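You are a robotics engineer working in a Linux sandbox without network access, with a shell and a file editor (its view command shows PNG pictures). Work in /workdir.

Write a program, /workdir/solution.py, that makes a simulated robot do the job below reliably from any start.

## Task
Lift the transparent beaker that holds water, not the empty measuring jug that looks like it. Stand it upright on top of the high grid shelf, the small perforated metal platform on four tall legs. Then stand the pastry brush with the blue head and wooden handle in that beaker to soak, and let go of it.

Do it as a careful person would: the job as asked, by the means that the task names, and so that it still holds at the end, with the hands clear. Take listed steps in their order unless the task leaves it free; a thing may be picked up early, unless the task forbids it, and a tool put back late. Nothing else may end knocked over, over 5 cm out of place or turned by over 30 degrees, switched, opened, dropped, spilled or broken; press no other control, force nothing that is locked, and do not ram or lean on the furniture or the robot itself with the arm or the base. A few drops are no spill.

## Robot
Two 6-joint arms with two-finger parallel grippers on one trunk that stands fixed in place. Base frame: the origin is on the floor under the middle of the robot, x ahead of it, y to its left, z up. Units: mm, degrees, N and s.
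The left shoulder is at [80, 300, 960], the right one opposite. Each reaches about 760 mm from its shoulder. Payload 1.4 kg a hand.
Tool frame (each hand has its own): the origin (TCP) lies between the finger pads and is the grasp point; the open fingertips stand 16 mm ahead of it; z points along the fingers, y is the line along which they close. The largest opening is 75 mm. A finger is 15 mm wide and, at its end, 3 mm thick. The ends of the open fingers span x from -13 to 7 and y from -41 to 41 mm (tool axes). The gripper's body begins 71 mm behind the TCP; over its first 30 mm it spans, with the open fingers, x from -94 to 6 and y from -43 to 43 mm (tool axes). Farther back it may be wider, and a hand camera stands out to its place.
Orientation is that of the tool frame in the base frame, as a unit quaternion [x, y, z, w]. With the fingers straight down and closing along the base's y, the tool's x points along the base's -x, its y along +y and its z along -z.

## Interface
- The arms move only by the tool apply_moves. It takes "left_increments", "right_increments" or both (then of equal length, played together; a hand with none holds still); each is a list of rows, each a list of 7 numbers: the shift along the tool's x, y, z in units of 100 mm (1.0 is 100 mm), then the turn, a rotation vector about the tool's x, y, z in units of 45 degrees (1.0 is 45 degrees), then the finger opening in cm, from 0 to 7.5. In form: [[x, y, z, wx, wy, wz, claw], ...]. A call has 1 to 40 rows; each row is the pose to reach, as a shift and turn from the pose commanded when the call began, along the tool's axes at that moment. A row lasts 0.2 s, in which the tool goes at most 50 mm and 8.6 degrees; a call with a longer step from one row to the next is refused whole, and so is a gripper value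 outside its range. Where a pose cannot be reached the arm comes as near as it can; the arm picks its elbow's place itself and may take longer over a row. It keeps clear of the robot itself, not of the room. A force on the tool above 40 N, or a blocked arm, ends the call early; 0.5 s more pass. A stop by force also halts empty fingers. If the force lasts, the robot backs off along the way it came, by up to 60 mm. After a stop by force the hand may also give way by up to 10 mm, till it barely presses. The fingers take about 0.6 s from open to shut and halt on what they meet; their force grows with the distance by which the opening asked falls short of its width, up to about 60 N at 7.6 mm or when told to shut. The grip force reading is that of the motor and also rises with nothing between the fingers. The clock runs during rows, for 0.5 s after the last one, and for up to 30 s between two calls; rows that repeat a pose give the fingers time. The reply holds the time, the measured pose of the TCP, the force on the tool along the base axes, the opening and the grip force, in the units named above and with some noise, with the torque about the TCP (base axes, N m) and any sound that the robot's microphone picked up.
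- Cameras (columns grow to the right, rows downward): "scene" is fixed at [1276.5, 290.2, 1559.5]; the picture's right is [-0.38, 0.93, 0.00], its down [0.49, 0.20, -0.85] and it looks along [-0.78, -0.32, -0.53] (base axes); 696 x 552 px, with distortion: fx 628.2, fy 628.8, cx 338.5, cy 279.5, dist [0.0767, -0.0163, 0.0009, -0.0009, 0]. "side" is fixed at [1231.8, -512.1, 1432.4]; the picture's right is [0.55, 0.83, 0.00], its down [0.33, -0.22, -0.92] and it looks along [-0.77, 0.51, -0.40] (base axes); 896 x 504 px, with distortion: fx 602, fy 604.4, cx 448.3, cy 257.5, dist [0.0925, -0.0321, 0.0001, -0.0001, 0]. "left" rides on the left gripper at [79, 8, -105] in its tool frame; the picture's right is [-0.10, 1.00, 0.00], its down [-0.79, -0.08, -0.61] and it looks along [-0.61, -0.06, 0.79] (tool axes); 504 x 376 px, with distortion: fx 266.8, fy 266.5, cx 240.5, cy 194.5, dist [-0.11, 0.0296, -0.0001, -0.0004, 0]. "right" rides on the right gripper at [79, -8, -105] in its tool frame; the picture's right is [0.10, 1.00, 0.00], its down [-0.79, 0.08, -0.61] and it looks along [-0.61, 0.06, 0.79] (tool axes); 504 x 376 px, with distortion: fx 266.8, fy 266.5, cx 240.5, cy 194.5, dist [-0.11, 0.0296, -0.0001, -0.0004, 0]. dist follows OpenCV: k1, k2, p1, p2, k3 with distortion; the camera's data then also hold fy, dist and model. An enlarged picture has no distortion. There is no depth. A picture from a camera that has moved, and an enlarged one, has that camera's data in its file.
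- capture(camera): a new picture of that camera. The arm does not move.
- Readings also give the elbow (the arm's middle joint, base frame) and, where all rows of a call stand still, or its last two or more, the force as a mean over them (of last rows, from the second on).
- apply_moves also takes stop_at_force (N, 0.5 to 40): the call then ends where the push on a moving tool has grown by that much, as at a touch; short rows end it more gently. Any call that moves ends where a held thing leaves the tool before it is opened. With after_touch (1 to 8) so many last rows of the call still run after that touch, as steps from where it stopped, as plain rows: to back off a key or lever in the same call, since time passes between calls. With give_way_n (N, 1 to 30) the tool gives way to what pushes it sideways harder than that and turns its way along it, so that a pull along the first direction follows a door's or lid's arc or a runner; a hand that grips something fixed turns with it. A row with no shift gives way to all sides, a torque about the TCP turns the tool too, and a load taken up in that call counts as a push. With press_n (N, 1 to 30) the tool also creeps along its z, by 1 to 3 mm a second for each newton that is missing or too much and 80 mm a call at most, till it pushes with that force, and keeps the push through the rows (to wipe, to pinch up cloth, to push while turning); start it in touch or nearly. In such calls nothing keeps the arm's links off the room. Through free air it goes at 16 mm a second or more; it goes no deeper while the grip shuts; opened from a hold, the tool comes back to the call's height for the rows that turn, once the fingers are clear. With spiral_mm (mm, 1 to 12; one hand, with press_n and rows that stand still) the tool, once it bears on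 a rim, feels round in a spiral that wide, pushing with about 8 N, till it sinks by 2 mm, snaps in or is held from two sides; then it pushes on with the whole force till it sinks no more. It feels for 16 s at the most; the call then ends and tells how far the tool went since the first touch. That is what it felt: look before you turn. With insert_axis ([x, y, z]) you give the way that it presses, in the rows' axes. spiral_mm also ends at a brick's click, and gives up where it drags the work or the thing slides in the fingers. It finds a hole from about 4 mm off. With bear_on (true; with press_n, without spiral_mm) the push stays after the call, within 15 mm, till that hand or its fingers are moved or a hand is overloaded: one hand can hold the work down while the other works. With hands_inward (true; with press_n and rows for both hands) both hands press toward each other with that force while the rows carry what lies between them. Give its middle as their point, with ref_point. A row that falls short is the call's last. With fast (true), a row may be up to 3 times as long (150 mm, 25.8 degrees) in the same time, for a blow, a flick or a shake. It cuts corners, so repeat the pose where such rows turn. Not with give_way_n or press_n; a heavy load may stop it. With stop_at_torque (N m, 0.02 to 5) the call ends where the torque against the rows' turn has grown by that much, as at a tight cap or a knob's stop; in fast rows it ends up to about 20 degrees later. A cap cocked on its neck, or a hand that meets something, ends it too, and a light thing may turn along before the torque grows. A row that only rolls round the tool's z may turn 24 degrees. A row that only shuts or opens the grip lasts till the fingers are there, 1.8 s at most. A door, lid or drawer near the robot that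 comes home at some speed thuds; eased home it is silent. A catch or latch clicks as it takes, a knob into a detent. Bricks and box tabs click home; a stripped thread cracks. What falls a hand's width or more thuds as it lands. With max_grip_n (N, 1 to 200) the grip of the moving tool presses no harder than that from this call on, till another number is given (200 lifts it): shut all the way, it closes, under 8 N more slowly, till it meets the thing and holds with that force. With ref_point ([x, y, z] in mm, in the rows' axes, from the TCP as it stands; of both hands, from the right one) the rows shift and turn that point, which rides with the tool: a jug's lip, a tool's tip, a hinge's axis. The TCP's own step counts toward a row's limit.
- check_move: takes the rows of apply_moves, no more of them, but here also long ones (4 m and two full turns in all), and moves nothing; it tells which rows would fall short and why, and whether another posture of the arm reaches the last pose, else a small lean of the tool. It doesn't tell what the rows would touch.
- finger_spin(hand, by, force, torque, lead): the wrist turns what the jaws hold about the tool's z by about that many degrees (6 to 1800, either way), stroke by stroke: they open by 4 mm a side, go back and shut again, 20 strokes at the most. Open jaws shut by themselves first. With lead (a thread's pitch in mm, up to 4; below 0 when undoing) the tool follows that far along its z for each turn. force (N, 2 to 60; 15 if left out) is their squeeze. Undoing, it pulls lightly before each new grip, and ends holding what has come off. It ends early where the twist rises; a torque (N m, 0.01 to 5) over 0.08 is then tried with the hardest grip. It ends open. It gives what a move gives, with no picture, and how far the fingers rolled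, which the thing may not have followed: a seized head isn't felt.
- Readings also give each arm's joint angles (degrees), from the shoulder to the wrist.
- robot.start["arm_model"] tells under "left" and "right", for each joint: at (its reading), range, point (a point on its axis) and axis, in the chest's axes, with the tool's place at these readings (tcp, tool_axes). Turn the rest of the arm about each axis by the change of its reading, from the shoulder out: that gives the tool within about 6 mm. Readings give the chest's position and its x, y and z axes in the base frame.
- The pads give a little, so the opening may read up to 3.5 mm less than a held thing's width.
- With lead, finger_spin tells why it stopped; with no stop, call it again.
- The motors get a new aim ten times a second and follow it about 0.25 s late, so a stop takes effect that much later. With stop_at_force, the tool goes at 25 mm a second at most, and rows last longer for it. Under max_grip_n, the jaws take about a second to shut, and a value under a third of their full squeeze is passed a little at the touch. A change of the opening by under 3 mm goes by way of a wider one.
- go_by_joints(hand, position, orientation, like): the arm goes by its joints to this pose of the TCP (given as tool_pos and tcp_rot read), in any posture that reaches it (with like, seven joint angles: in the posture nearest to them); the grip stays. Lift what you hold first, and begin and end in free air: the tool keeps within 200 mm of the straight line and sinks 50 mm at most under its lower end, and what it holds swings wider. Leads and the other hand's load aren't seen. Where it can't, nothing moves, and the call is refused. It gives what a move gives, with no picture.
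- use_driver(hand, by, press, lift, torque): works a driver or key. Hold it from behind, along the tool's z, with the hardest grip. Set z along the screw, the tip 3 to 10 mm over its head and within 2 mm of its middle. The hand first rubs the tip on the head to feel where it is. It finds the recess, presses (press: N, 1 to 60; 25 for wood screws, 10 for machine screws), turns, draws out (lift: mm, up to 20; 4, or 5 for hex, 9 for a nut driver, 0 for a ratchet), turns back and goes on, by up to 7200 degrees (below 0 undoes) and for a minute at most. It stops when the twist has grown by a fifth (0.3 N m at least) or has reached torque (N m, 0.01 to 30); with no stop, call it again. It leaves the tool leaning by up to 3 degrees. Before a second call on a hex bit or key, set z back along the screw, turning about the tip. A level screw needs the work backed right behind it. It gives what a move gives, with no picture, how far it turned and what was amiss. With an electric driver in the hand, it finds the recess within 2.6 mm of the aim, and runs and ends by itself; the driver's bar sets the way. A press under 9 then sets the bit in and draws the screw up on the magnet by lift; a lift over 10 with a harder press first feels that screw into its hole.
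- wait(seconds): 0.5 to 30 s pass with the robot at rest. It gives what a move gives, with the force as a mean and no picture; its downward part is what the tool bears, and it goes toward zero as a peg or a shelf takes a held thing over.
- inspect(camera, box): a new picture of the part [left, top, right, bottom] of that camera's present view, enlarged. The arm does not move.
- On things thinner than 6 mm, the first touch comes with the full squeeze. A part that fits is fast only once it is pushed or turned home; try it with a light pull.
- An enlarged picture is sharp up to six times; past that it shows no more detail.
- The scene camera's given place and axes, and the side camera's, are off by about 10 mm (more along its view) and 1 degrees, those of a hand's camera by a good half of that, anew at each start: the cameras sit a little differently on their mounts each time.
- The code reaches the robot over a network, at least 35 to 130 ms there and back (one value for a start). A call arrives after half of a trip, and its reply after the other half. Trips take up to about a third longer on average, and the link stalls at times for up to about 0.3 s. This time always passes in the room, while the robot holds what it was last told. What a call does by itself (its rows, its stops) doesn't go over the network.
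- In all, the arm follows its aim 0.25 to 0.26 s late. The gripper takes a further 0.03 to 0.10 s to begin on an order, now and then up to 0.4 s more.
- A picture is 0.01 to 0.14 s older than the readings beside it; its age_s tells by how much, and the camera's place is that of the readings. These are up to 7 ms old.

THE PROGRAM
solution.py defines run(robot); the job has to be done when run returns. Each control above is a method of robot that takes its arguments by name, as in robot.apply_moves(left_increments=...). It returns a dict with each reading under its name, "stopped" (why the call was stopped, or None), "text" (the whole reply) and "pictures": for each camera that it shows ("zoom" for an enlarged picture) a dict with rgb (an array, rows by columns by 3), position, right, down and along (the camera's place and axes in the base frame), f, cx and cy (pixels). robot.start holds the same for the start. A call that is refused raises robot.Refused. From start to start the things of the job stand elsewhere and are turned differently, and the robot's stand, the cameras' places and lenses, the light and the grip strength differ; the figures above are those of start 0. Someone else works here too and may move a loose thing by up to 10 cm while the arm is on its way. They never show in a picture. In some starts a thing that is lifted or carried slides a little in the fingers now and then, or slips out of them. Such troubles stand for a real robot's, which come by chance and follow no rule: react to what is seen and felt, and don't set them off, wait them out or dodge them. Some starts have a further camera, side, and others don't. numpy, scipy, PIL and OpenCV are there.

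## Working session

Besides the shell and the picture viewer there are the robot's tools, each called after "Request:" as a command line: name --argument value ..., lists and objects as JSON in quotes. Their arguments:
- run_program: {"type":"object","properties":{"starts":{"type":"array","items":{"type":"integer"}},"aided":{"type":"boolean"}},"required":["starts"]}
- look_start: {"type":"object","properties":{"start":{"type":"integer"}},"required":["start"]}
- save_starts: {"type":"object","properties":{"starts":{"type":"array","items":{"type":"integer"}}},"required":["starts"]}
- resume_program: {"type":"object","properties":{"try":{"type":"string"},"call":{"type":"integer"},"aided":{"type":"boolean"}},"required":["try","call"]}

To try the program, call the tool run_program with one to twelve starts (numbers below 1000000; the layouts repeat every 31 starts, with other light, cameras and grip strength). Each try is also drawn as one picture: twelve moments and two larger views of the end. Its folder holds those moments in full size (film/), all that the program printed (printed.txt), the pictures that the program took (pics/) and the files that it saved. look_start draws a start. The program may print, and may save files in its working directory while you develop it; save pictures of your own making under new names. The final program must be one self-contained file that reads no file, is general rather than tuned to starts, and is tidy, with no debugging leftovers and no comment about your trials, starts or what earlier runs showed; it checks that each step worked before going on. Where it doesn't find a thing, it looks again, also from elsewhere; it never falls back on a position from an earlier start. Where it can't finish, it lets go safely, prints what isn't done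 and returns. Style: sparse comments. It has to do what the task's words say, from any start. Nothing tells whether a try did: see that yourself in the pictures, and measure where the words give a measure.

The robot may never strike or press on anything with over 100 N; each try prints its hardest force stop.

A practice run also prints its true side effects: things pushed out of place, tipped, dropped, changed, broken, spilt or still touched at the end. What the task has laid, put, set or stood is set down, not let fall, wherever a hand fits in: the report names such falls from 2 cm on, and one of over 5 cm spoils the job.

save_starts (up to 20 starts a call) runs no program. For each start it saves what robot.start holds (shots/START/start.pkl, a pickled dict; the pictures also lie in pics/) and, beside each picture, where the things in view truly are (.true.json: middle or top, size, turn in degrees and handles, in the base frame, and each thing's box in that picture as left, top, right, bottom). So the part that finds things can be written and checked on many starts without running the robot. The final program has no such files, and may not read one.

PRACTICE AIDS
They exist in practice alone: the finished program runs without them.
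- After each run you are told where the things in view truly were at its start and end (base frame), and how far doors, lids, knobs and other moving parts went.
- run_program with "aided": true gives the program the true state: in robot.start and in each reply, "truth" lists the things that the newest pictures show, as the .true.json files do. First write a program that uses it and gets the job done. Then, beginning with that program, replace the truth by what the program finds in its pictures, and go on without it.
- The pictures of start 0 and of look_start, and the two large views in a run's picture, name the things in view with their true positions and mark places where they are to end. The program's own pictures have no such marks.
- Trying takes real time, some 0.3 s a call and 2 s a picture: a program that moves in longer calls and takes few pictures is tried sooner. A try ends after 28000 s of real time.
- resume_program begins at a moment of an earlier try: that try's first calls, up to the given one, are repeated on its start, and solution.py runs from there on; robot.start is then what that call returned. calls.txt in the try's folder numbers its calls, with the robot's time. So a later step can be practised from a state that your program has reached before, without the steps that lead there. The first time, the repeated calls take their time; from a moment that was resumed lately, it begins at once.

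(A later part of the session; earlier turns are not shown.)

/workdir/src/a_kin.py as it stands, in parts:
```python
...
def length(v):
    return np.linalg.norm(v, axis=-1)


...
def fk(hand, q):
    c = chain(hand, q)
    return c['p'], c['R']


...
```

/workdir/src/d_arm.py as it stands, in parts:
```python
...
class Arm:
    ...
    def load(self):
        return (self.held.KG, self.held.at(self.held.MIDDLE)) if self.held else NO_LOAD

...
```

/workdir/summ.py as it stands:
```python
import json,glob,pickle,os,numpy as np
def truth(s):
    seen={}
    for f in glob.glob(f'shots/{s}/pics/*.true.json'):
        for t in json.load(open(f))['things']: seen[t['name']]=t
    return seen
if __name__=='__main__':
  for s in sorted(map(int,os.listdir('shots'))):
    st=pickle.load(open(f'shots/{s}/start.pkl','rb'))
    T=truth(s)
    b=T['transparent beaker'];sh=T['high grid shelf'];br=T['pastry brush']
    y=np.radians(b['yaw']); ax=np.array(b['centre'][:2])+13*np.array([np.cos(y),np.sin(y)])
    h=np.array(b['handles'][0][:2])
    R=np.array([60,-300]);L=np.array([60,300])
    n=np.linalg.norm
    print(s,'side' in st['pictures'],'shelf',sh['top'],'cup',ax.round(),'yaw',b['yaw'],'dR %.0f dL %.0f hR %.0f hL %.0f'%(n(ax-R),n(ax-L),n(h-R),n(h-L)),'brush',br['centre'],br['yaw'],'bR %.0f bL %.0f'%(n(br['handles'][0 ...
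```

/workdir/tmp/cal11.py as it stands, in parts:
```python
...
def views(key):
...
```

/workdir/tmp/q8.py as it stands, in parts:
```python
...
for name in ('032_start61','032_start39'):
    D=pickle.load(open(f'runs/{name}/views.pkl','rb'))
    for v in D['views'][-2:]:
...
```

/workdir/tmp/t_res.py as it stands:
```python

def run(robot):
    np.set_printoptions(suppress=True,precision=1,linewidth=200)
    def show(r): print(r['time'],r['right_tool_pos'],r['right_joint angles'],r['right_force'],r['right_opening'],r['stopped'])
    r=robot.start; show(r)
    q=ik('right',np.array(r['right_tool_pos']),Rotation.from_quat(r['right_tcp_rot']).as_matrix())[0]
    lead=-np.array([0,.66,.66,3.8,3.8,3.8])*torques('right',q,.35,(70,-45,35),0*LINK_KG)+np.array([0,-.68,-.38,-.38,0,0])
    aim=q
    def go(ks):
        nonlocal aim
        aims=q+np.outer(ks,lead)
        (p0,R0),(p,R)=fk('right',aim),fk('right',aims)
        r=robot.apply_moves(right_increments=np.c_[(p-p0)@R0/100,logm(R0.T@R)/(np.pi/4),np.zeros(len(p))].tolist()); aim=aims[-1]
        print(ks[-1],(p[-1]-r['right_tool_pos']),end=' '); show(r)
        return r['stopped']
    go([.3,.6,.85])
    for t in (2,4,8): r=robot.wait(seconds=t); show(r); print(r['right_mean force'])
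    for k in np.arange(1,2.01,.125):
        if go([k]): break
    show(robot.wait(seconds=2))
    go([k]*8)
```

Request:
run_program --starts '[39,61,33]' --aided true

```text
start 39: the program ran to its end; ended at 2491 s after 1261 calls; force stops 0; side effects: none; picture: runs/040_start39/film.png
truly, at the start (base frame, mm): transparent beaker middle [733.0, -25.0, 928.0], turned 173.0 degrees; high grid shelf top [631.0, -202.0, 1041.0], turned 0.0 degrees; pastry brush middle [592.0, 96.0, 866.0], turned -86.0 degrees; beaker top [720.0, -23.0, 877.0], turned 173.0 degrees; measuring cup middle [757.0, 346.0, 877.0], turned 0.0 degrees; measuring cup middle [821.0, 158.0, 875.0], turned 63.0 degrees
truly, at the end (base frame, mm): transparent beaker middle [642.0, -192.0, 1096.0], turned -155.0 degrees; high grid shelf top [631.0, -202.0, 1041.0], turned 0.0 degrees; pastry brush middle [591.0, -202.0, 1137.0], turned 2.0 degrees; beaker top [630.0, -198.0, 1045.0], turned -155.0 degrees; measuring cup middle [757.0, 346.0, 877.0], turned 0.0 degrees
truly, parts that move: wax paper box lid turns from 0 (shut) to 130 (open) degrees: 18.6 at the start, 18.6 to 18.6 on the way, 18.6 at the end
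t 5.2
    raised  open right 5.2
    sight ev 0.49 handle 0.84/1.00 moved [ 5.5  2.2 -1.4] tilt 1
    sight ev 0.68 handle 0.94/1.00 moved [-2.2  1.7 -0.7] tilt 0
    hover true [627.0, -198.0, 1097.0] -156.0 1  open right 5.2
    borne  open right 5.1
    found seen [ 629.3 -197.9 1045.2] -156 views 72 true [630.0, -198.0, 1045.0] -155.0 0 
    foundb [590.3  95.9 864.8] 92 views 75 err [ 0.  2. -1.] axis 2 
pick left place 122.0 pitch 48.0 lean -6.0 twist 0.0 score -2.0
    #75 left sightb [1.03] moved [ 0.9 -1.3 -1.3] [ 0. -0.  1.] err [ 1.  0. -3.] axis 1 
    #76 left sightb [0.6] moved [ 0.3  1.1 -0.3] [ 0.  0. -1.] err [ 1.  1. -3.] axis 1 
    down [ 3.3  8.4 15.4 20.5] q [ -9.  62.  40.  62. -46.  76.] trim [0. 0. 0. 0. 0. 0.] 
    shut  open left 15.6
   !! t=2132  was [ -9.1  62.4  38.2  63.7 -45.9  76. ] from [ -9.1  62.   39.4  62.4 -45.9  75.9] to [ -8.4  58.2  31.7  75.5 -45.3  77.6] 29 read [ -8.7  59.3  34.4  72.3 -45.4  76.7] F [2.2 0.5 0.6] other [ 0.8 -8.8 82.1 66.7 -2.   3.6]
the left arm was stopped: stopped in row 18 (left hand): the held thing left the tool; the commanded pose is now the measured one
    foundb [578.5 107.  867.8] 93 views 80 err [3. 4. 2.] axis 1 
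pick left place 122.0 pitch 54.0 lean 0.0 twist 15.0 score -0.4
    #80 left sightb [1.42] moved [-0.1 -1.3  0.1] [-0. -0. -1.] err [3. 3. 2.] axis 1 
    #81 left sightb [1.35] moved [ 0.9 -0.7 -1.1] [0. 0. 0.] err [4. 2. 1.] axis 1 
    down [ 4.6  5.6 15.  16. ] q [-11.  58.  44.  59. -34.  57.] trim [0. 0. 0. 0. 0. 0.] 
    shut  open left 15.5
    #82 right sightb [1.87] moved [-6.4 -0.6 -3.3] [-3. -3. -1.] err [2. 0. 1.] axis 0 
handover [179.4  -0.   -5.2] z [-0.1  0.   1. ] y [ 0. -1.  0.] at [ 597.9  104.1 1072. ] score -0.6
    #83 right sightb [0.82] moved [2.1 2.4 1.9] [-0.  1. -0.] err [4. 3. 2.] axis 2 
    #84 right sightb [0.84] moved [1.5 0.1 1.6] [-0.  0. -0.] err [6. 3. 4.] axis 3 
    taken  open left 15.5 open right 16.9
    #85 left sightb [1.73] moved [-13.4   4.3   0.6] [ 1. -0. -2.] err [-7.  7.  4.] axis 3 
    #86 left sightb [1.59, 1.73] moved [ 5.  -4.5 -2.5] [ 3. -2.  2.] err [-1.  3.  2.] axis 0 
    confirm [1.38, 0.9] [ 2.6 -1.4 -2.4]
    dipped [597.0, -199.0, 1141.0] [1045.0, 1238.0] 64 err [-1.  1.  2.] axis 0  open right 17.0
    #88 right final [0.95, 0.52] moved [-12.1   0.8  -6.7] [-30.   7.   1.] err [-12.  -0.   1.] axis 3 [25.  -1.2  3.4]
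    confirm [0.47, 0.69] [-4.1  1.6  4.3]
Done: the brush soaks in the beaker on the shelf.

start 61: the program ran to its end; ended at 1619 s after 824 calls; force stops 0; side effects: none; picture: runs/040_start61/film.png
truly, at the start (base frame, mm): transparent beaker middle [720.0, 10.0, 928.0], turned 177.0 degrees; high grid shelf top [581.0, -202.0, 1041.0], turned 0.0 degrees; pastry brush middle [520.0, 46.0, 866.0], turned 98.0 degrees; beaker top [707.0, 11.0, 877.0], turned 177.0 degrees; measuring cup middle [707.0, 346.0, 877.0], turned 0.0 degrees; measuring cup middle [771.0, 158.0, 875.0], turned 63.0 degrees; measuring cup middle [778.0, 163.0, 882.0], turned 63.0 degrees; wax paper box lid middle [722.0, 570.0, 919.0], turned to 18.6 degrees (shut 0.0, open 130.0); wax paper box middle [719.0, 582.0, 886.0], turned 18.0 degrees; wax paper roll middle [718.0, 584.0, 883.0], turned 18.0 degrees
truly, at the end (base frame, mm): transparent beaker middle [566.0, -204.0, 1096.0], turned 10.0 degrees; high grid shelf top [581.0, -202.0, 1041.0], turned 0.0 degrees; pastry brush middle [545.0, -177.0, 1141.0], turned -28.0 degrees; beaker top [579.0, -202.0, 1045.0], turned 10.0 degrees; measuring cup middle [707.0, 346.0, 877.0], turned 0.0 degrees
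truly, parts that move: wax paper box lid turns from 0 (shut) to 130 (open) degrees: 18.6 at the start, 18.6 to 18.6 on the way, 18.6 at the end
0, 887.0] 12.0 1  open left 9.3
    borne  open left 9.4
    found seen [652.6  18.6 876.8] 12 views 30 true [654.0, 18.0, 877.0] 12.0 0 
plan right 34.0 [-86.5   0.   70. ] pitch 25 9.6 9.6 [ 581.8 -203.2 1040.4] 10
    sight ev 0.82 handle 1.00/1.00 moved [ 0.6 -2.3  2.9] tilt 0
    sight ev 0.69 handle 0.97/1.00 moved [ 0.6 -0.2 -0.3] tilt 0
    shut  open right 18.1
    raised  open right 18.1
    sight ev 0.84 handle 0.60/0.60 moved [ 0.2  1.5 -0.7] tilt 1
    sight ev 0.78 handle 0.60/0.60 moved [-1.2 -0.6 -2. ] tilt 2
    hover true [579.0, -203.0, 1096.0] 10.0 1  open right 18.1
    borne  open right 17.9
    found seen [ 577.4 -202.9 1044.4] 12 views 36 true [579.0, -202.0, 1045.0] 10.0 0 
    foundb [516.9  43.4 867.7] -82 views 39 err [ 2. -3.  2.] axis 2 
pick left place 122.0 pitch 54.0 lean 0.0 twist 0.0 score -0.2
    #39 left sightb [1.04] moved [1.9 8.  0.6] [0. 0. 0.] err [4. 5. 2.] axis 2 
    #40 left sightb [1.18] moved [1.5 6.8 0.8] [ 0. -0.  0.] err [ 6. 11.  3.] axis 2 
   !! settle [-12.    5.4 -30.5] [-22.   72.3  18.9  79.2 -32.8  53.5] [ 0.   1.8 -2.6  1.7 -0.1  0. ]
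the left hand is held back
    foundb [505.3  48.6 863.7] -87 views 44 err [ 1. -3. -2.] axis 2 
pick left place 122.0 pitch 57.0 lean 0.0 twist 15.0 score -0.3
    #44 left sightb [1.12] moved [0.7 2.9 0.5] [ 0. -0. -0.] err [ 2.  0. -2.] axis 2 
    #45 left sightb [1.3] moved [-0.3  1.5 -0.2] [-0. -0.  0.] err [ 2.  2. -2.] axis 2 
    down [0.4 0.8 9.4 9.8] q [-25.  54.  52.  57. -25.  42.] trim [0. 0. 0. 0. 0. 0.] 
    shut  open left 16.0
    #46 right sightb [1.58] moved [-1.7 -1.4 -1. ] [-0.  0. -0.] err [-1. -2. -2.] axis 2 
handover [179.4  -5.2   0. ] z [-0.1  1.  -0. ] y [0. 0. 1.] at [ 559.9   38.1 1011.8] score -0.9
    #47 right sightb [0.86] moved [-1.6  6.5  0.2] [-0. -0. -1.] err [-9.  4. -1.] axis 2 
    #48 right sightb [0.94] moved [ 0.3 -2.4 -0.6] [-0. -0.  0.] err [-8.  2. -1.] axis 0 
    taken  open left 16.0 open right 8.1
    #49 left sightb [1.63] moved [-6.6  3.3 -8.8] [-3. -4. -2.] err [-12.   6. -10.] axis 4 
    #50 left sightb [1.51, 1.6] moved [ 7.9 -4.   6.2] [2. 2. 2.] err [-3.  2. -4.] axis 2 
    confirm [1.32, 1.3] [ 5.2  0.8 -1.1]
    dipped [551.0, -183.0, 1144.0] [1045.0, 1244.0] 109 err [-1.  2. -3.] axis 1  open right 8.1
    #52 right final [1.09, 0.45] moved [-4.6 -7.6  6.8] [23. -2. -3.] err [-7. -3. -3.] axis 2 [10.7 -4.3  7.1]
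    confirm [1.06, 1.02] [-3.4 -2.8  0.3]
Done: the brush soaks in the beaker on the shelf.

start 33: the program ran to its end; ended at 818 s after 434 calls; force stops 0; side effects: none; picture: runs/040_start33/film.png
truly, at the start (base frame, mm): transparent beaker middle [775.0, -71.0, 928.0], turned 91.0 degrees; high grid shelf top [631.0, -252.0, 1041.0], turned 0.0 degrees; pastry brush middle [620.0, 103.0, 866.0], turned -104.0 degrees; beaker top [775.0, -58.0, 877.0], turned 91.0 degrees; measuring cup middle [757.0, 296.0, 877.0], turned 0.0 degrees; wax paper box lid middle [772.0, 520.0, 919.0], turned to 18.6 degrees (shut 0.0, open 130.0); wax paper box middle [769.0, 532.0, 886.0], turned 18.0 degrees; wax paper roll middle [768.0, 534.0, 883.0], turned 18.0 degrees
truly, at the end (base frame, mm): transparent beaker middle [626.0, -262.0, 1096.0], turned 53.0 degrees; high grid shelf top [631.0, -252.0, 1041.0], turned 0.0 degrees; pastry brush middle [638.0, 94.0, 866.0], turned -115.0 degrees; beaker top [634.0, -252.0, 1045.0], turned 53.0 degrees; measuring cup middle [757.0, 296.0, 877.0], turned 0.0 degrees
truly, parts that move: wax paper box lid turns from 0 (shut) to 130 (open) degrees: 18.6 at the start, 18.6 to 18.6 on the way, 18.6 at the end
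off [-2.  -2.5 -1.7] 6
    found seen [774.3 -58.2 876.8] 92 views 8 true [775.0, -58.0, 877.0] 91.0 0 
plan right 24.0 [ 38.9  32.7 108.6] pitch 15 1.8 1.2 [712.3  -0.7 871.1] 77
    sight ev 0.57 handle 0.03/0.05 moved [ 0.6 -0.   0.2] tilt 0
    sight ev 0.69 handle 0.00/0.00 moved [-1.7 -0.7 -0.3] tilt 0
    shut  open right 5.2
    raised  open right 5.2
    sight ev 0.63 handle 0.00/0.00 moved [-2.9 -5.1  0.8] tilt 2
    hover true [715.0, 1.0, 897.0] 64.0 4  open right 5.2
    borne  open right 5.0
    found seen [714.2   1.5 876. ] 66 views 13 true [713.0, 2.0, 877.0] 66.0 0 
plan right 34.0 [-86.5   0.   70. ] pitch 25 8.3 8.3 [ 629.2 -254.9 1039. ] 50
    sight ev 0.96 handle 0.99/1.00 moved [ 1.9 -0.2  0.7] tilt 0
    sight ev 1.02 handle 1.00/1.00 moved [-1.5 -1.4  0.6] tilt 0
    shut  open right 17.1
    raised  open right 17.1
    sight ev 0.86 handle 0.60/0.60 moved [ 0.4  1.5 -1.6] tilt 1
    sight ev 0.83 handle 0.60/0.60 moved [-1.6 -0.  -0.5] tilt 2
    hover true [634.0, -251.0, 1102.0] 52.0 1  open right 17.1
    borne  open right 17.1
    found seen [ 633.8 -253.1 1044.1] 52 views 19 true [634.0, -252.0, 1045.0] 53.0 0 
    foundb [622.  104.9 864.5] 77 views 22 err [ 2. -2. -1.] axis 1 
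pick left place 105.0 pitch 51.0 lean -6.0 twist 30.0 score -3.2
    #22 left sightb [1.24] moved [-0.9 -2.2  1.6] [-0. -0. -0.] err [ 1. -4.  0.] axis 1 
    #23 left sightb [1.05] moved [0.1 2.  1.5] [-0.  0.  0.] err [ 2. -2.  2.] axis 1 
    down [ 4.9 10.7 15.9 21.7] q [-13.  53.  54.  41. -33.  51.] trim [0. 0. 0. 0. 0. 0.] 
    shut 
the fingers did not get the brush
    foundb [626.7 103.  864.1] 77 views 27 err [ 1. -1. -2.] axis 1 
pick left place 90.0 pitch 48.0 lean -6.0 twist -45.0 score -5.6
    #27 left sightb [1.53] moved [-0.5 -2.9  0.5] [-0.  0. -0.] err [ 1. -4. -1.] axis 1 
    #28 left sightb [1.61] moved [0.9 0.2 1.5] [ 0. -0. -0.] err [ 2. -4.  0.] axis 1 
    down [ 1.7 10.8 13.1 22.2] q [-27.  52.  56.  36.  31. -57.] trim [0. 0. 0. 0. 0. 0.] 
    shut 
the fingers did not get the brush
    foundb [640.3  93.5 863.6] 64 views 32 err [ 1. -2. -2.] axis 1 
Not done: standing the brush in the beaker, because the brush is out of reach.
```

```bash
cd /workdir; for n in 39 61; do echo == $n; grep -v '^    \(sight\|#\)' runs/040_start$n/printed.txt | cut -c1-190 | awk '/foundb/{exit} {print}' | sed 's/; the commanded pose is now the measured one//' | grep -v '^   !! t=' | head -60; done
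```

```text
== 39
off [ 0.7 -0.3 -1. ] 7
    found seen [718.8 -22.5 881.1] 174 views 11 true [720.0, -23.0, 877.0] 173.0 0 
plan right 24.0 [ 34.8 -41.1 104.2] pitch 22 5.4 5.3 [707.5 -37.8 876.2] 159
    shut  open right 7.3
    hover true [724.0, -13.0, 887.0] 174.0 4  open right 6.8
    borne  open right 6.7
the right arm was stopped: stopped in row 9 (right hand): the arm was blocked
    found seen [720.8 -15.6 880.4] 173 views 17 true [724.0, -13.0, 887.0] 174.0 0 
plan right 24.0 [ 31.4 -43.6 105.8] pitch 20 4.9 4.9 [709.6 -45.9 875.4] 158
    shut  open right 5.5
    hover true [725.0, -12.0, 883.0] 176.0 2  open right 5.4
    borne  open right 5.4
the right arm was stopped: stopped in row 9 (right hand): the arm was blocked
    found seen [721.3 -13.2 880.1] 176 views 28 true [725.0, -12.0, 883.0] 175.0 0 
plan right 24.0 [ 31.4 -43.6 105.8] pitch 20 4.9 4.9 [710.1 -43.5 875.1] 161
    shut  open right 5.5
    raised  open right 5.4
    hover true [707.0, -40.0, 877.0] 163.0 0  open right 5.4
    borne  open right 5.4
    found seen [710.4 -39.3 882. ] 163 views 35 true [714.0, -38.0, 877.0] 163.0 0 
plan right 24.0 [ 41.8 -33.6 107.2] pitch 17 4.2 3.4 [711.1 -39.6 877. ] 148
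    shut  open right 4.7
    hover true [718.0, -35.0, 886.0] 171.0 2  open right 4.6
    borne  open right 4.4
the right arm was stopped: stopped in row 9 (right hand): the arm was blocked
    found seen [712.8 -39.4 880.5] 173 views 40 true [714.0, -36.0, 877.0] 173.0 0 
plan right 24.0 [ 28.1 -45.6 108.6] pitch 15 3.3 3.3 [713.6 -39.7 875.5] 158
    shut  open right 5.8
    hover true [714.0, -32.0, 884.0] 172.0 2  open right 4.9
    borne  open right 4.7
the right arm was stopped: stopped in row 9 (right hand): the arm was blocked
    found seen [714.5 -34.6 881. ] 173 views 46 true [714.0, -32.0, 884.0] 172.0 0 
plan right 24.0 [ 35.4 -40.4 107.2] pitch 17 4.1 3.3 [715.2 -34.9 876.1] 158
    shut  open right 7.0
    hover true [720.0, -29.0, 893.0] 174.0 3  open right 5.1
    borne  open right 5.0
the right arm was stopped: stopped in row 9 (right hand): the arm was blocked
    found seen [715.2 -35.3 879.3] 178 views 53 true [714.0, -31.0, 877.0] 177.0 0 
plan right 24.0 [ 31.7 -43.3 107.2] pitch 17 4.1 3.1 [715.9 -35.6 874.3] 163
    shut  open right 6.1
    raised  open right 5.8
    hover true [714.0, -31.0, 877.0] 165.0 0  open right 3.6
    borne  open right 3.6
    found seen [714.7 -32.1 881.2] 164 views 60 true [716.0, -32.0, 877.0] 165.0 0 
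plan right 24.0 [ 38.2 -38.  104.2] pitch 22 5.4 5.4 [ 631.5 -201.9 1041.6] 160
    shut  open right 5.3
    shut  open right 7.4
the right arm was stopped: stopped in row 12 (right hand): the held thing left the tool
    found seen [718.5  -0.9 878.6] -142 views 66 true [717.0, -2.0, 877.0] -142.0 0 
plan right 24.0 [ -4.  -53.6 105.8] pitch 20 5.0 5.0 [ 631.7 -201.7 1041.4] -160
    shut  open right 4.9
    shut  open right 5.2
    raised  open right 5.2
    hover true [627.0, -198.0, 1097.0] -156.0 1  open right 5.2
    borne  open right 5.1
    found seen [ 629.3 -197.9 1045.2] -156 views 72 true [630.0, -198.0, 1045.0] -155.0 0 
== 61
off [ 1.2 -1.3 -0.6] 6
    found seen [705.5  11.6 877.2] 178 views 11 true [707.0, 11.0, 877.0] 177.0 0 
plan right 24.0 [ 41.1 -34.9 102.5] pitch 25 5.9 4.9 [658.8 -34.8 872.6] 133
    shut  open right 8.4
    raised  open right 7.5
    hover true [656.0, -34.0, 886.0] 131.0 1  open right 7.5
    borne  open right 7.4
    found seen [656.  -34.  876.6] 133 views 16 true [656.0, -32.0, 877.0] 132.0 0 
plan left 24.0 [-25.8  47.  107.2] pitch 17 4.2 3.6 [657.2  -5.3 871.9] 88
   !! settle [ 1.  -2.  33.6] [-34.9  65.4  28.7  15.1  13.    2. ] [-0.1  0.4  0.4  1.7  0.1 -0. ]
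the left hand is held back
    found seen [649.8 -37.6 877.5] 118 views 20 true [653.0, -38.0, 877.0] 118.0 0 
plan left 24.0 [-25.   44.3 110. ] pitch 12 0.7 0.6 [663.    6.1 872.9] 58
    shut  open left 4.5
    shut  open left 5.7
    raised  open left 5.3
    hover true [647.0, 16.0, 877.0] 74.0 1  open left 5.3
    borne  open left 5.3
    found seen [649.1  17.1 878.5] 78 views 25 true [652.0, 15.0, 877.0] 75.0 0 
plan left 24.0 [ 40.7  35.1 105.8] pitch 20 4.9 4.7 [662.4  15.8 873.9] 18
    shut  open left 9.6
    raised  open left 9.4
    hover true [653.0, 20.0, 887.0] 12.0 1  open left 9.3
    borne  open left 9.4
    found seen [652.6  18.6 876.8] 12 views 30 true [654.0, 18.0, 877.0] 12.0 0 
plan right 34.0 [-86.5   0.   70. ] pitch 25 9.6 9.6 [ 581.8 -203.2 1040.4] 10
    shut  open right 18.1
    raised  open right 18.1
    hover true [579.0, -203.0, 1096.0] 10.0 1  open right 18.1
    borne  open right 17.9
    found seen [ 577.4 -202.9 1044.4] 12 views 36 true [579.0, -202.0, 1045.0] 10.0 0 
```

```bash
cd /workdir && cat > tmp/q9.py <<'EOF'
import sys; sys.path.insert(0,'/workdir')
from fake import *
for name in sys.argv[1:]:
    D=pickle.load(open(f'runs/{name}/views.pkl','rb')); out=[]
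    for hand,old,was,aims,trim in D['log']:
        d=fk(hand,old)[0]-fk(hand,was)[0]; out.append(length(d))
    print(name,' '.join('%d'%d if d>28 else '.' for d in out).replace('. ',''))
EOF
python tmp/q9.py 040_start39 040_start61 040_start33
```

```text
040_start39 39 38 43 36 34 38 34 35 49 44 40 41 42 40 37 35 35 36 34 .
040_start61 47 46 46 44 28 56 38 46 46 43 29 36 46 42 36 33 31 32 33 32 30 .
040_start33 48 53 50 30 37 51 42 31 35 35 34 30 35 34 35 .
```

```bash
cd /workdir && python - <<'EOF'
s=open('tmp/t_res.py').read()
s=s[:s.index('    go([.3,.6,.85])')]+'''    go([.3,.6,.8])
    for ks in ([1.5],[1.5],[1.5]*5,[1.6,1.7,1.8,1.9,2,2,2,2],[2]*6):
        if go(ks): break
'''
open('tmp/t_res.py','w').write(s)
EOF
cat src/a_kin.py tmp/t_res.py > solution.py
```

```text
(no output)
```

Request:
resume_program --try "032_start39" --call 177 --aided true

```text
start 39: the program crashed; ended at 397 s after 0 calls; force stops 0; side effects: beaker is still touched; picture: runs/041_start39/film.png
truly, at the start (base frame, mm): transparent beaker middle [733.0, -25.0, 928.0], turned 173.0 degrees; high grid shelf top [631.0, -202.0, 1041.0], turned 0.0 degrees; pastry brush middle [592.0, 96.0, 866.0], turned -86.0 degrees; beaker top [720.0, -23.0, 877.0], turned 173.0 degrees; measuring cup middle [757.0, 346.0, 877.0], turned 0.0 degrees; measuring cup middle [821.0, 158.0, 875.0], turned 63.0 degrees
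truly, at the end (base frame, mm): transparent beaker middle [733.0, -25.0, 928.0], turned 172.0 degrees; high grid shelf top [631.0, -202.0, 1041.0], turned 0.0 degrees; pastry brush middle [592.0, 96.0, 866.0], turned -86.0 degrees; beaker top [720.0, -23.0, 877.0], turned 172.0 degrees; measuring cup middle [828.0, 163.0, 882.0], turned 63.0 degrees; measuring cup middle [821.0, 158.0, 875.0], turned 63.0 degrees; screwdriver middle [958.0, 225.0, 928.0], turned 0.0 degrees; measuring cup middle [757.0, 346.0, 877.0], turned 0.0 degrees
396.9 [672.8, 29.8, 1010.2] [26.3, 48.7, 0.0, 64.5, -13.8, 80.3, -6.3] [-3.2, -1.9, 0.8] 5.8 None
Traceback (most recent call last):
  File "solution.py", line 177, in run
    lead=-np.array([0,.66,.66,3.8,3.8,3.8])*torques('right',q,.35,(70,-45,35),0*LINK_KG)+np.array([0,-.68,-.38,-.38,0,0])
                                            ~~~~~~~^^^^^^^^^^^^^^^^^^^^^^^^^^^^^^^^^^^^^
  File "solution.py", line 158, in torques
    c = chain(hand, q)
  File "solution.py", line 129, in chain
    e, n, t = heading(q[..., 0]), heading(q[..., 0] + 90), np.radians(q)[..., None]
                      ~^^^^^^^^
IndexError: too many indices for array: array is 0-dimensional, but 1 were indexed
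```

```bash
cd /workdir && sed -i 's/as_matrix())\[0\]/as_matrix())/' tmp/t_res.py && cat src/a_kin.py tmp/t_res.py > solution.py
```

```text
(no output)
```

Request:
resume_program --try "032_start39" --call 177 --aided true

```text
start 39: the program ran to its end; ended at 399 s after 2 calls; force stops 0; side effects: beaker is still touched; picture: runs/042_start39/film.png
truly, at the start (base frame, mm): transparent beaker middle [733.0, -25.0, 928.0], turned 173.0 degrees; high grid shelf top [631.0, -202.0, 1041.0], turned 0.0 degrees; pastry brush middle [592.0, 96.0, 866.0], turned -86.0 degrees; beaker top [720.0, -23.0, 877.0], turned 173.0 degrees; measuring cup middle [757.0, 346.0, 877.0], turned 0.0 degrees; measuring cup middle [821.0, 158.0, 875.0], turned 63.0 degrees
truly, at the end (base frame, mm): transparent beaker middle [734.0, -22.0, 929.0], turned 175.0 degrees; high grid shelf top [631.0, -202.0, 1041.0], turned 0.0 degrees; pastry brush middle [592.0, 96.0, 866.0], turned -86.0 degrees; beaker top [722.0, -19.0, 878.0], turned 175.0 degrees; measuring cup middle [828.0, 163.0, 882.0], turned 63.0 degrees; measuring cup middle [821.0, 158.0, 875.0], turned 63.0 degrees; screwdriver middle [958.0, 225.0, 928.0], turned 0.0 degrees; measuring cup middle [757.0, 346.0, 877.0], turned 0.0 degrees
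396.9 [672.8, 29.8, 1010.2] [26.3, 48.7, 0.0, 64.5, -13.8, 80.3, -6.3] [-3.2, -1.9, 0.8] 5.8 None
0.8 [ 2.8  2.  40.2] 398.1 [673.6, 29.0, 1014.3] [26.3, 48.6, 0.0, 64.3, -13.8, 80.2, -6.6] [-8.1, -4.1, -4.8] 5.5 None
1.5 [ 3.7  1.7 80.8] 399.4 [673.2, 29.0, 1012.9] [26.3, 48.6, 0.0, 64.0, -13.0, 80.2, -6.3] [-0.2, -0.8, -0.7] 5.5 stopped in row 1 (right hand): the arm was blocked; the commanded pose is now the measured one
```

```bash
cd /workdir && ls && wc -l src/*.py && cat build.sh && cat src/a_kin.py
```

```text
__pycache__
build.sh
dev.py
fake.py
mont.py
pics
runs
shots
solution.py
src
src_bak_0340
src_bak_0700
start0
summ.py
tmp
  170 src/a_kin.py
  190 src/b_vis.py
  128 src/c_body.py
  160 src/d_arm.py
  222 src/f_scene.py
  199 src/g_match.py
   72 src/h_survey.py
  319 src/k_beaker.py
   53 src/kin.py
  169 src/m_brush.py
   29 src/mv0.py
  229 src/n_soak.py
  135 src/vis0.py
   28 src/x_run.py
 2103 total
#!/bin/bash
# usage: build.sh extra.py ...   (modules + extras -> solution.py)
cd /workdir; cat src/[a-x]_*.py "$@" > solution.py; python3 -m py_compile solution.py
"""Stands the beaker of water on the high grid shelf, then stands the pastry brush in it."""
from contextlib import contextmanager
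from types import SimpleNamespace

import cv2
import numpy as np
from scipy import ndimage
from scipy.optimize import least_squares
from scipy.spatial import cKDTree
from scipy.spatial.distance import cdist
from scipy.spatial.transform import Rotation

UP = np.array([0., 0., 1.])
HANDS = ('left', 'right')


class Trouble(Exception):
    """A step did not work."""


@contextmanager
def reported():
    """Prints the trouble of a step, and goes on after it."""
    try:
        yield
    except Trouble as trouble:
        print(trouble)


# ---------------------------------------------------------------- geometry

def length(v):
    return np.linalg.norm(v, axis=-1)


def unit(v):
    return np.asarray(v, float) / np.maximum(length(v), 1e-9)[..., None]


def dot(a, b):
    return (a * b).sum(-1)


def apply(R, v):
    return (R @ np.asarray(v, float)[..., None])[..., 0]


def inverse(R):
    return np.swapaxes(R, -1, -2)


def rotv(v):
    v = np.asarray(v, float)
    return Rotation.from_rotvec(v.reshape(-1, 3)).as_matrix().reshape(v.shape + (3,))


def logm(R):
    return Rotation.from_matrix(R.reshape(-1, 3, 3)).as_rotvec().reshape(R.shape[:-1])


def spin(axis, deg):
    return rotv(np.asarray(axis, float) * np.radians(deg)[..., None])


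def angle(a, b):
    return np.degrees(np.arccos(np.clip(dot(unit(a), unit(b)), -1, 1)))


def heading(deg):
    a = np.radians(deg)
    return np.stack([np.cos(a), np.sin(a), 0 * a], -1)


def bearing(v):
    return np.degrees(np.arctan2(v[..., 1], v[..., 0]))


def wrap(value, period=360.):
    return (value + period / 2) % period - period / 2


def combos(*values):
    return [v.ravel().astype(float) for v in np.meshgrid(*values, indexing='ij')]


def rows(table, indices, **more):
    """Picks single entries out of a table of equally long columns."""
    return [SimpleNamespace(**{name: column[k] for name, column in vars(table).items()}, **more) for k in indices]


def tool_rot(yaw, pitch, roll=0.):
    """Fingers point to heading yaw, pitch degrees below level; roll 0 has the camera underneath."""
    yaw, pitch, roll = np.broadcast_arrays(*[np.asarray(v, float) for v in (yaw, pitch, roll)])
    p, r = np.radians(pitch)[..., None], np.radians(roll)[..., None]
    z, y = heading(yaw) * np.cos(p) - UP * np.sin(p), heading(yaw + 90)
    x = np.cross(y, z) * np.cos(r) + y * np.sin(r)
    return np.stack([x, np.cross(z, x), z], -1)


# ---------------------------------------------------------------- the arms' build

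BASE = {'left': np.array([60., 300., 960.]), 'right': np.array([60., -300., 960.])}
UPPER, FORE, BEND, WRIST = 264., 252.2, 13.77, 74.
REACH_OUT = np.array([44., 0., 166.7])
Q_LOW = np.array([-100., -60., 26., -83., -82., -106.])
Q_HIGH = np.array([100., 110., 150., 83., 82., 106.])
LINK_KG = np.array([1.47, .98, .47, .4, .7])


def ik(hand, p, R, straightest=18.):
    """Joint angles for a tool pose; if it lies too far, for the nearest one with the elbow at that angle."""
    w = p - R @ REACH_OUT - BASE[hand]
    a = bearing(w)
    e, n, z = heading(a), heading(a + 90), R[..., 2]
    s = (np.arctan2(dot(z, e), z[..., 2]) + np.pi / 2) % (2 * np.pi) - np.pi / 2
    x0 = np.cross(n, e * np.sin(s)[..., None] + UP * np.cos(s)[..., None])
    q5 = np.arcsin(np.clip(dot(z, n), -1, 1))
    q6 = np.arctan2(dot(np.cross(x0, R[..., 0]), z), dot(x0, R[..., 0]))
    r, h = dot(w, e) - 20 - WRIST * np.sin(s), w[..., 2] - WRIST * np.cos(s)
    bend = np.arccos(np.clip((r * r + h * h - UPPER ** 2 - FORE ** 2) / (2 * UPPER * FORE), -1, 1))
    bend = np.maximum(bend, np.radians(straightest - BEND))
    q2 = np.arctan2(r, h) - np.arctan2(FORE * np.sin(bend), UPPER + FORE * np.cos(bend))
    q3 = bend + np.radians(BEND)
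    return np.degrees(np.stack([np.radians(a), q2, q3, s - q2 - q3, q5, q6], -1))


def chain(hand, q):
    q = np.asarray(q, float)
    e, n, t = heading(q[..., 0]), heading(q[..., 0] + 90), np.radians(q)[..., None]

    def way(a):
        return e * np.sin(a) + UP * np.cos(a)

    shoulder = BASE[hand] + 20 * e
    elbow = shoulder + UPPER * way(t[..., 1, :])
    knuckle = elbow + FORE * way(t[..., 1, :] + t[..., 2, :] - np.radians(BEND))
    d = way(t[..., 1, :] + t[..., 2, :] + t[..., 3, :])
    z, x0 = d * np.cos(t[..., 4, :]) + n * np.sin(t[..., 4, :]), np.cross(n, d)
    x = x0 * np.cos(t[..., 5, :]) + np.cross(z, x0) * np.sin(t[..., 5, :])
    R = np.stack([x, np.cross(z, x), z], -1)
    wrist = knuckle + WRIST * d
    return dict(shoulder=shoulder, elbow=elbow, knuckle=knuckle, wrist=wrist, n=n, x0=x0, R=R,
                p=wrist + R @ REACH_OUT)


def fk(hand, q):
    c = chain(hand, q)
    return c['p'], c['R']


def slack(q):
    """Degrees left to the nearest joint limit."""
    return np.minimum(q - Q_LOW, Q_HIGH - q).min(-1)


def torques(hand, q, kg=0., at=(0., 0., 0.), links=LINK_KG):
    """What the arm's weight and a load at a point of the tool frame put on the joints, in N m."""
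    c = chain(hand, q)
    R, wrist = c['R'], c['wrist']
    weights = [(c['shoulder'] + c['elbow']) / 2, (c['elbow'] + c['knuckle']) / 2,
               (c['knuckle'] + wrist) / 2 - 20 * c['x0'], wrist + 10 * R[..., 2], wrist + R @ [3., 0., 80.],
               c['p'] + R @ np.asarray(at, float)]
    masses = np.r_[links, kg]
    joints = [(c['shoulder'], c['n']), (c['elbow'], c['n']), (c['knuckle'], c['n']), (wrist, -c['x0']),
              (wrist, R[..., 2])]
    out = [0 * wrist[..., 0]]
    for j, (origin, axis) in enumerate(joints):
        lever = sum(m * (w - origin) for m, w in zip(masses[j:], weights[j:]))
        out.append(.00981 * (lever[..., 0] * axis[..., 1] - lever[..., 1] * axis[..., 0]))
    return np.stack(out, -1)
```

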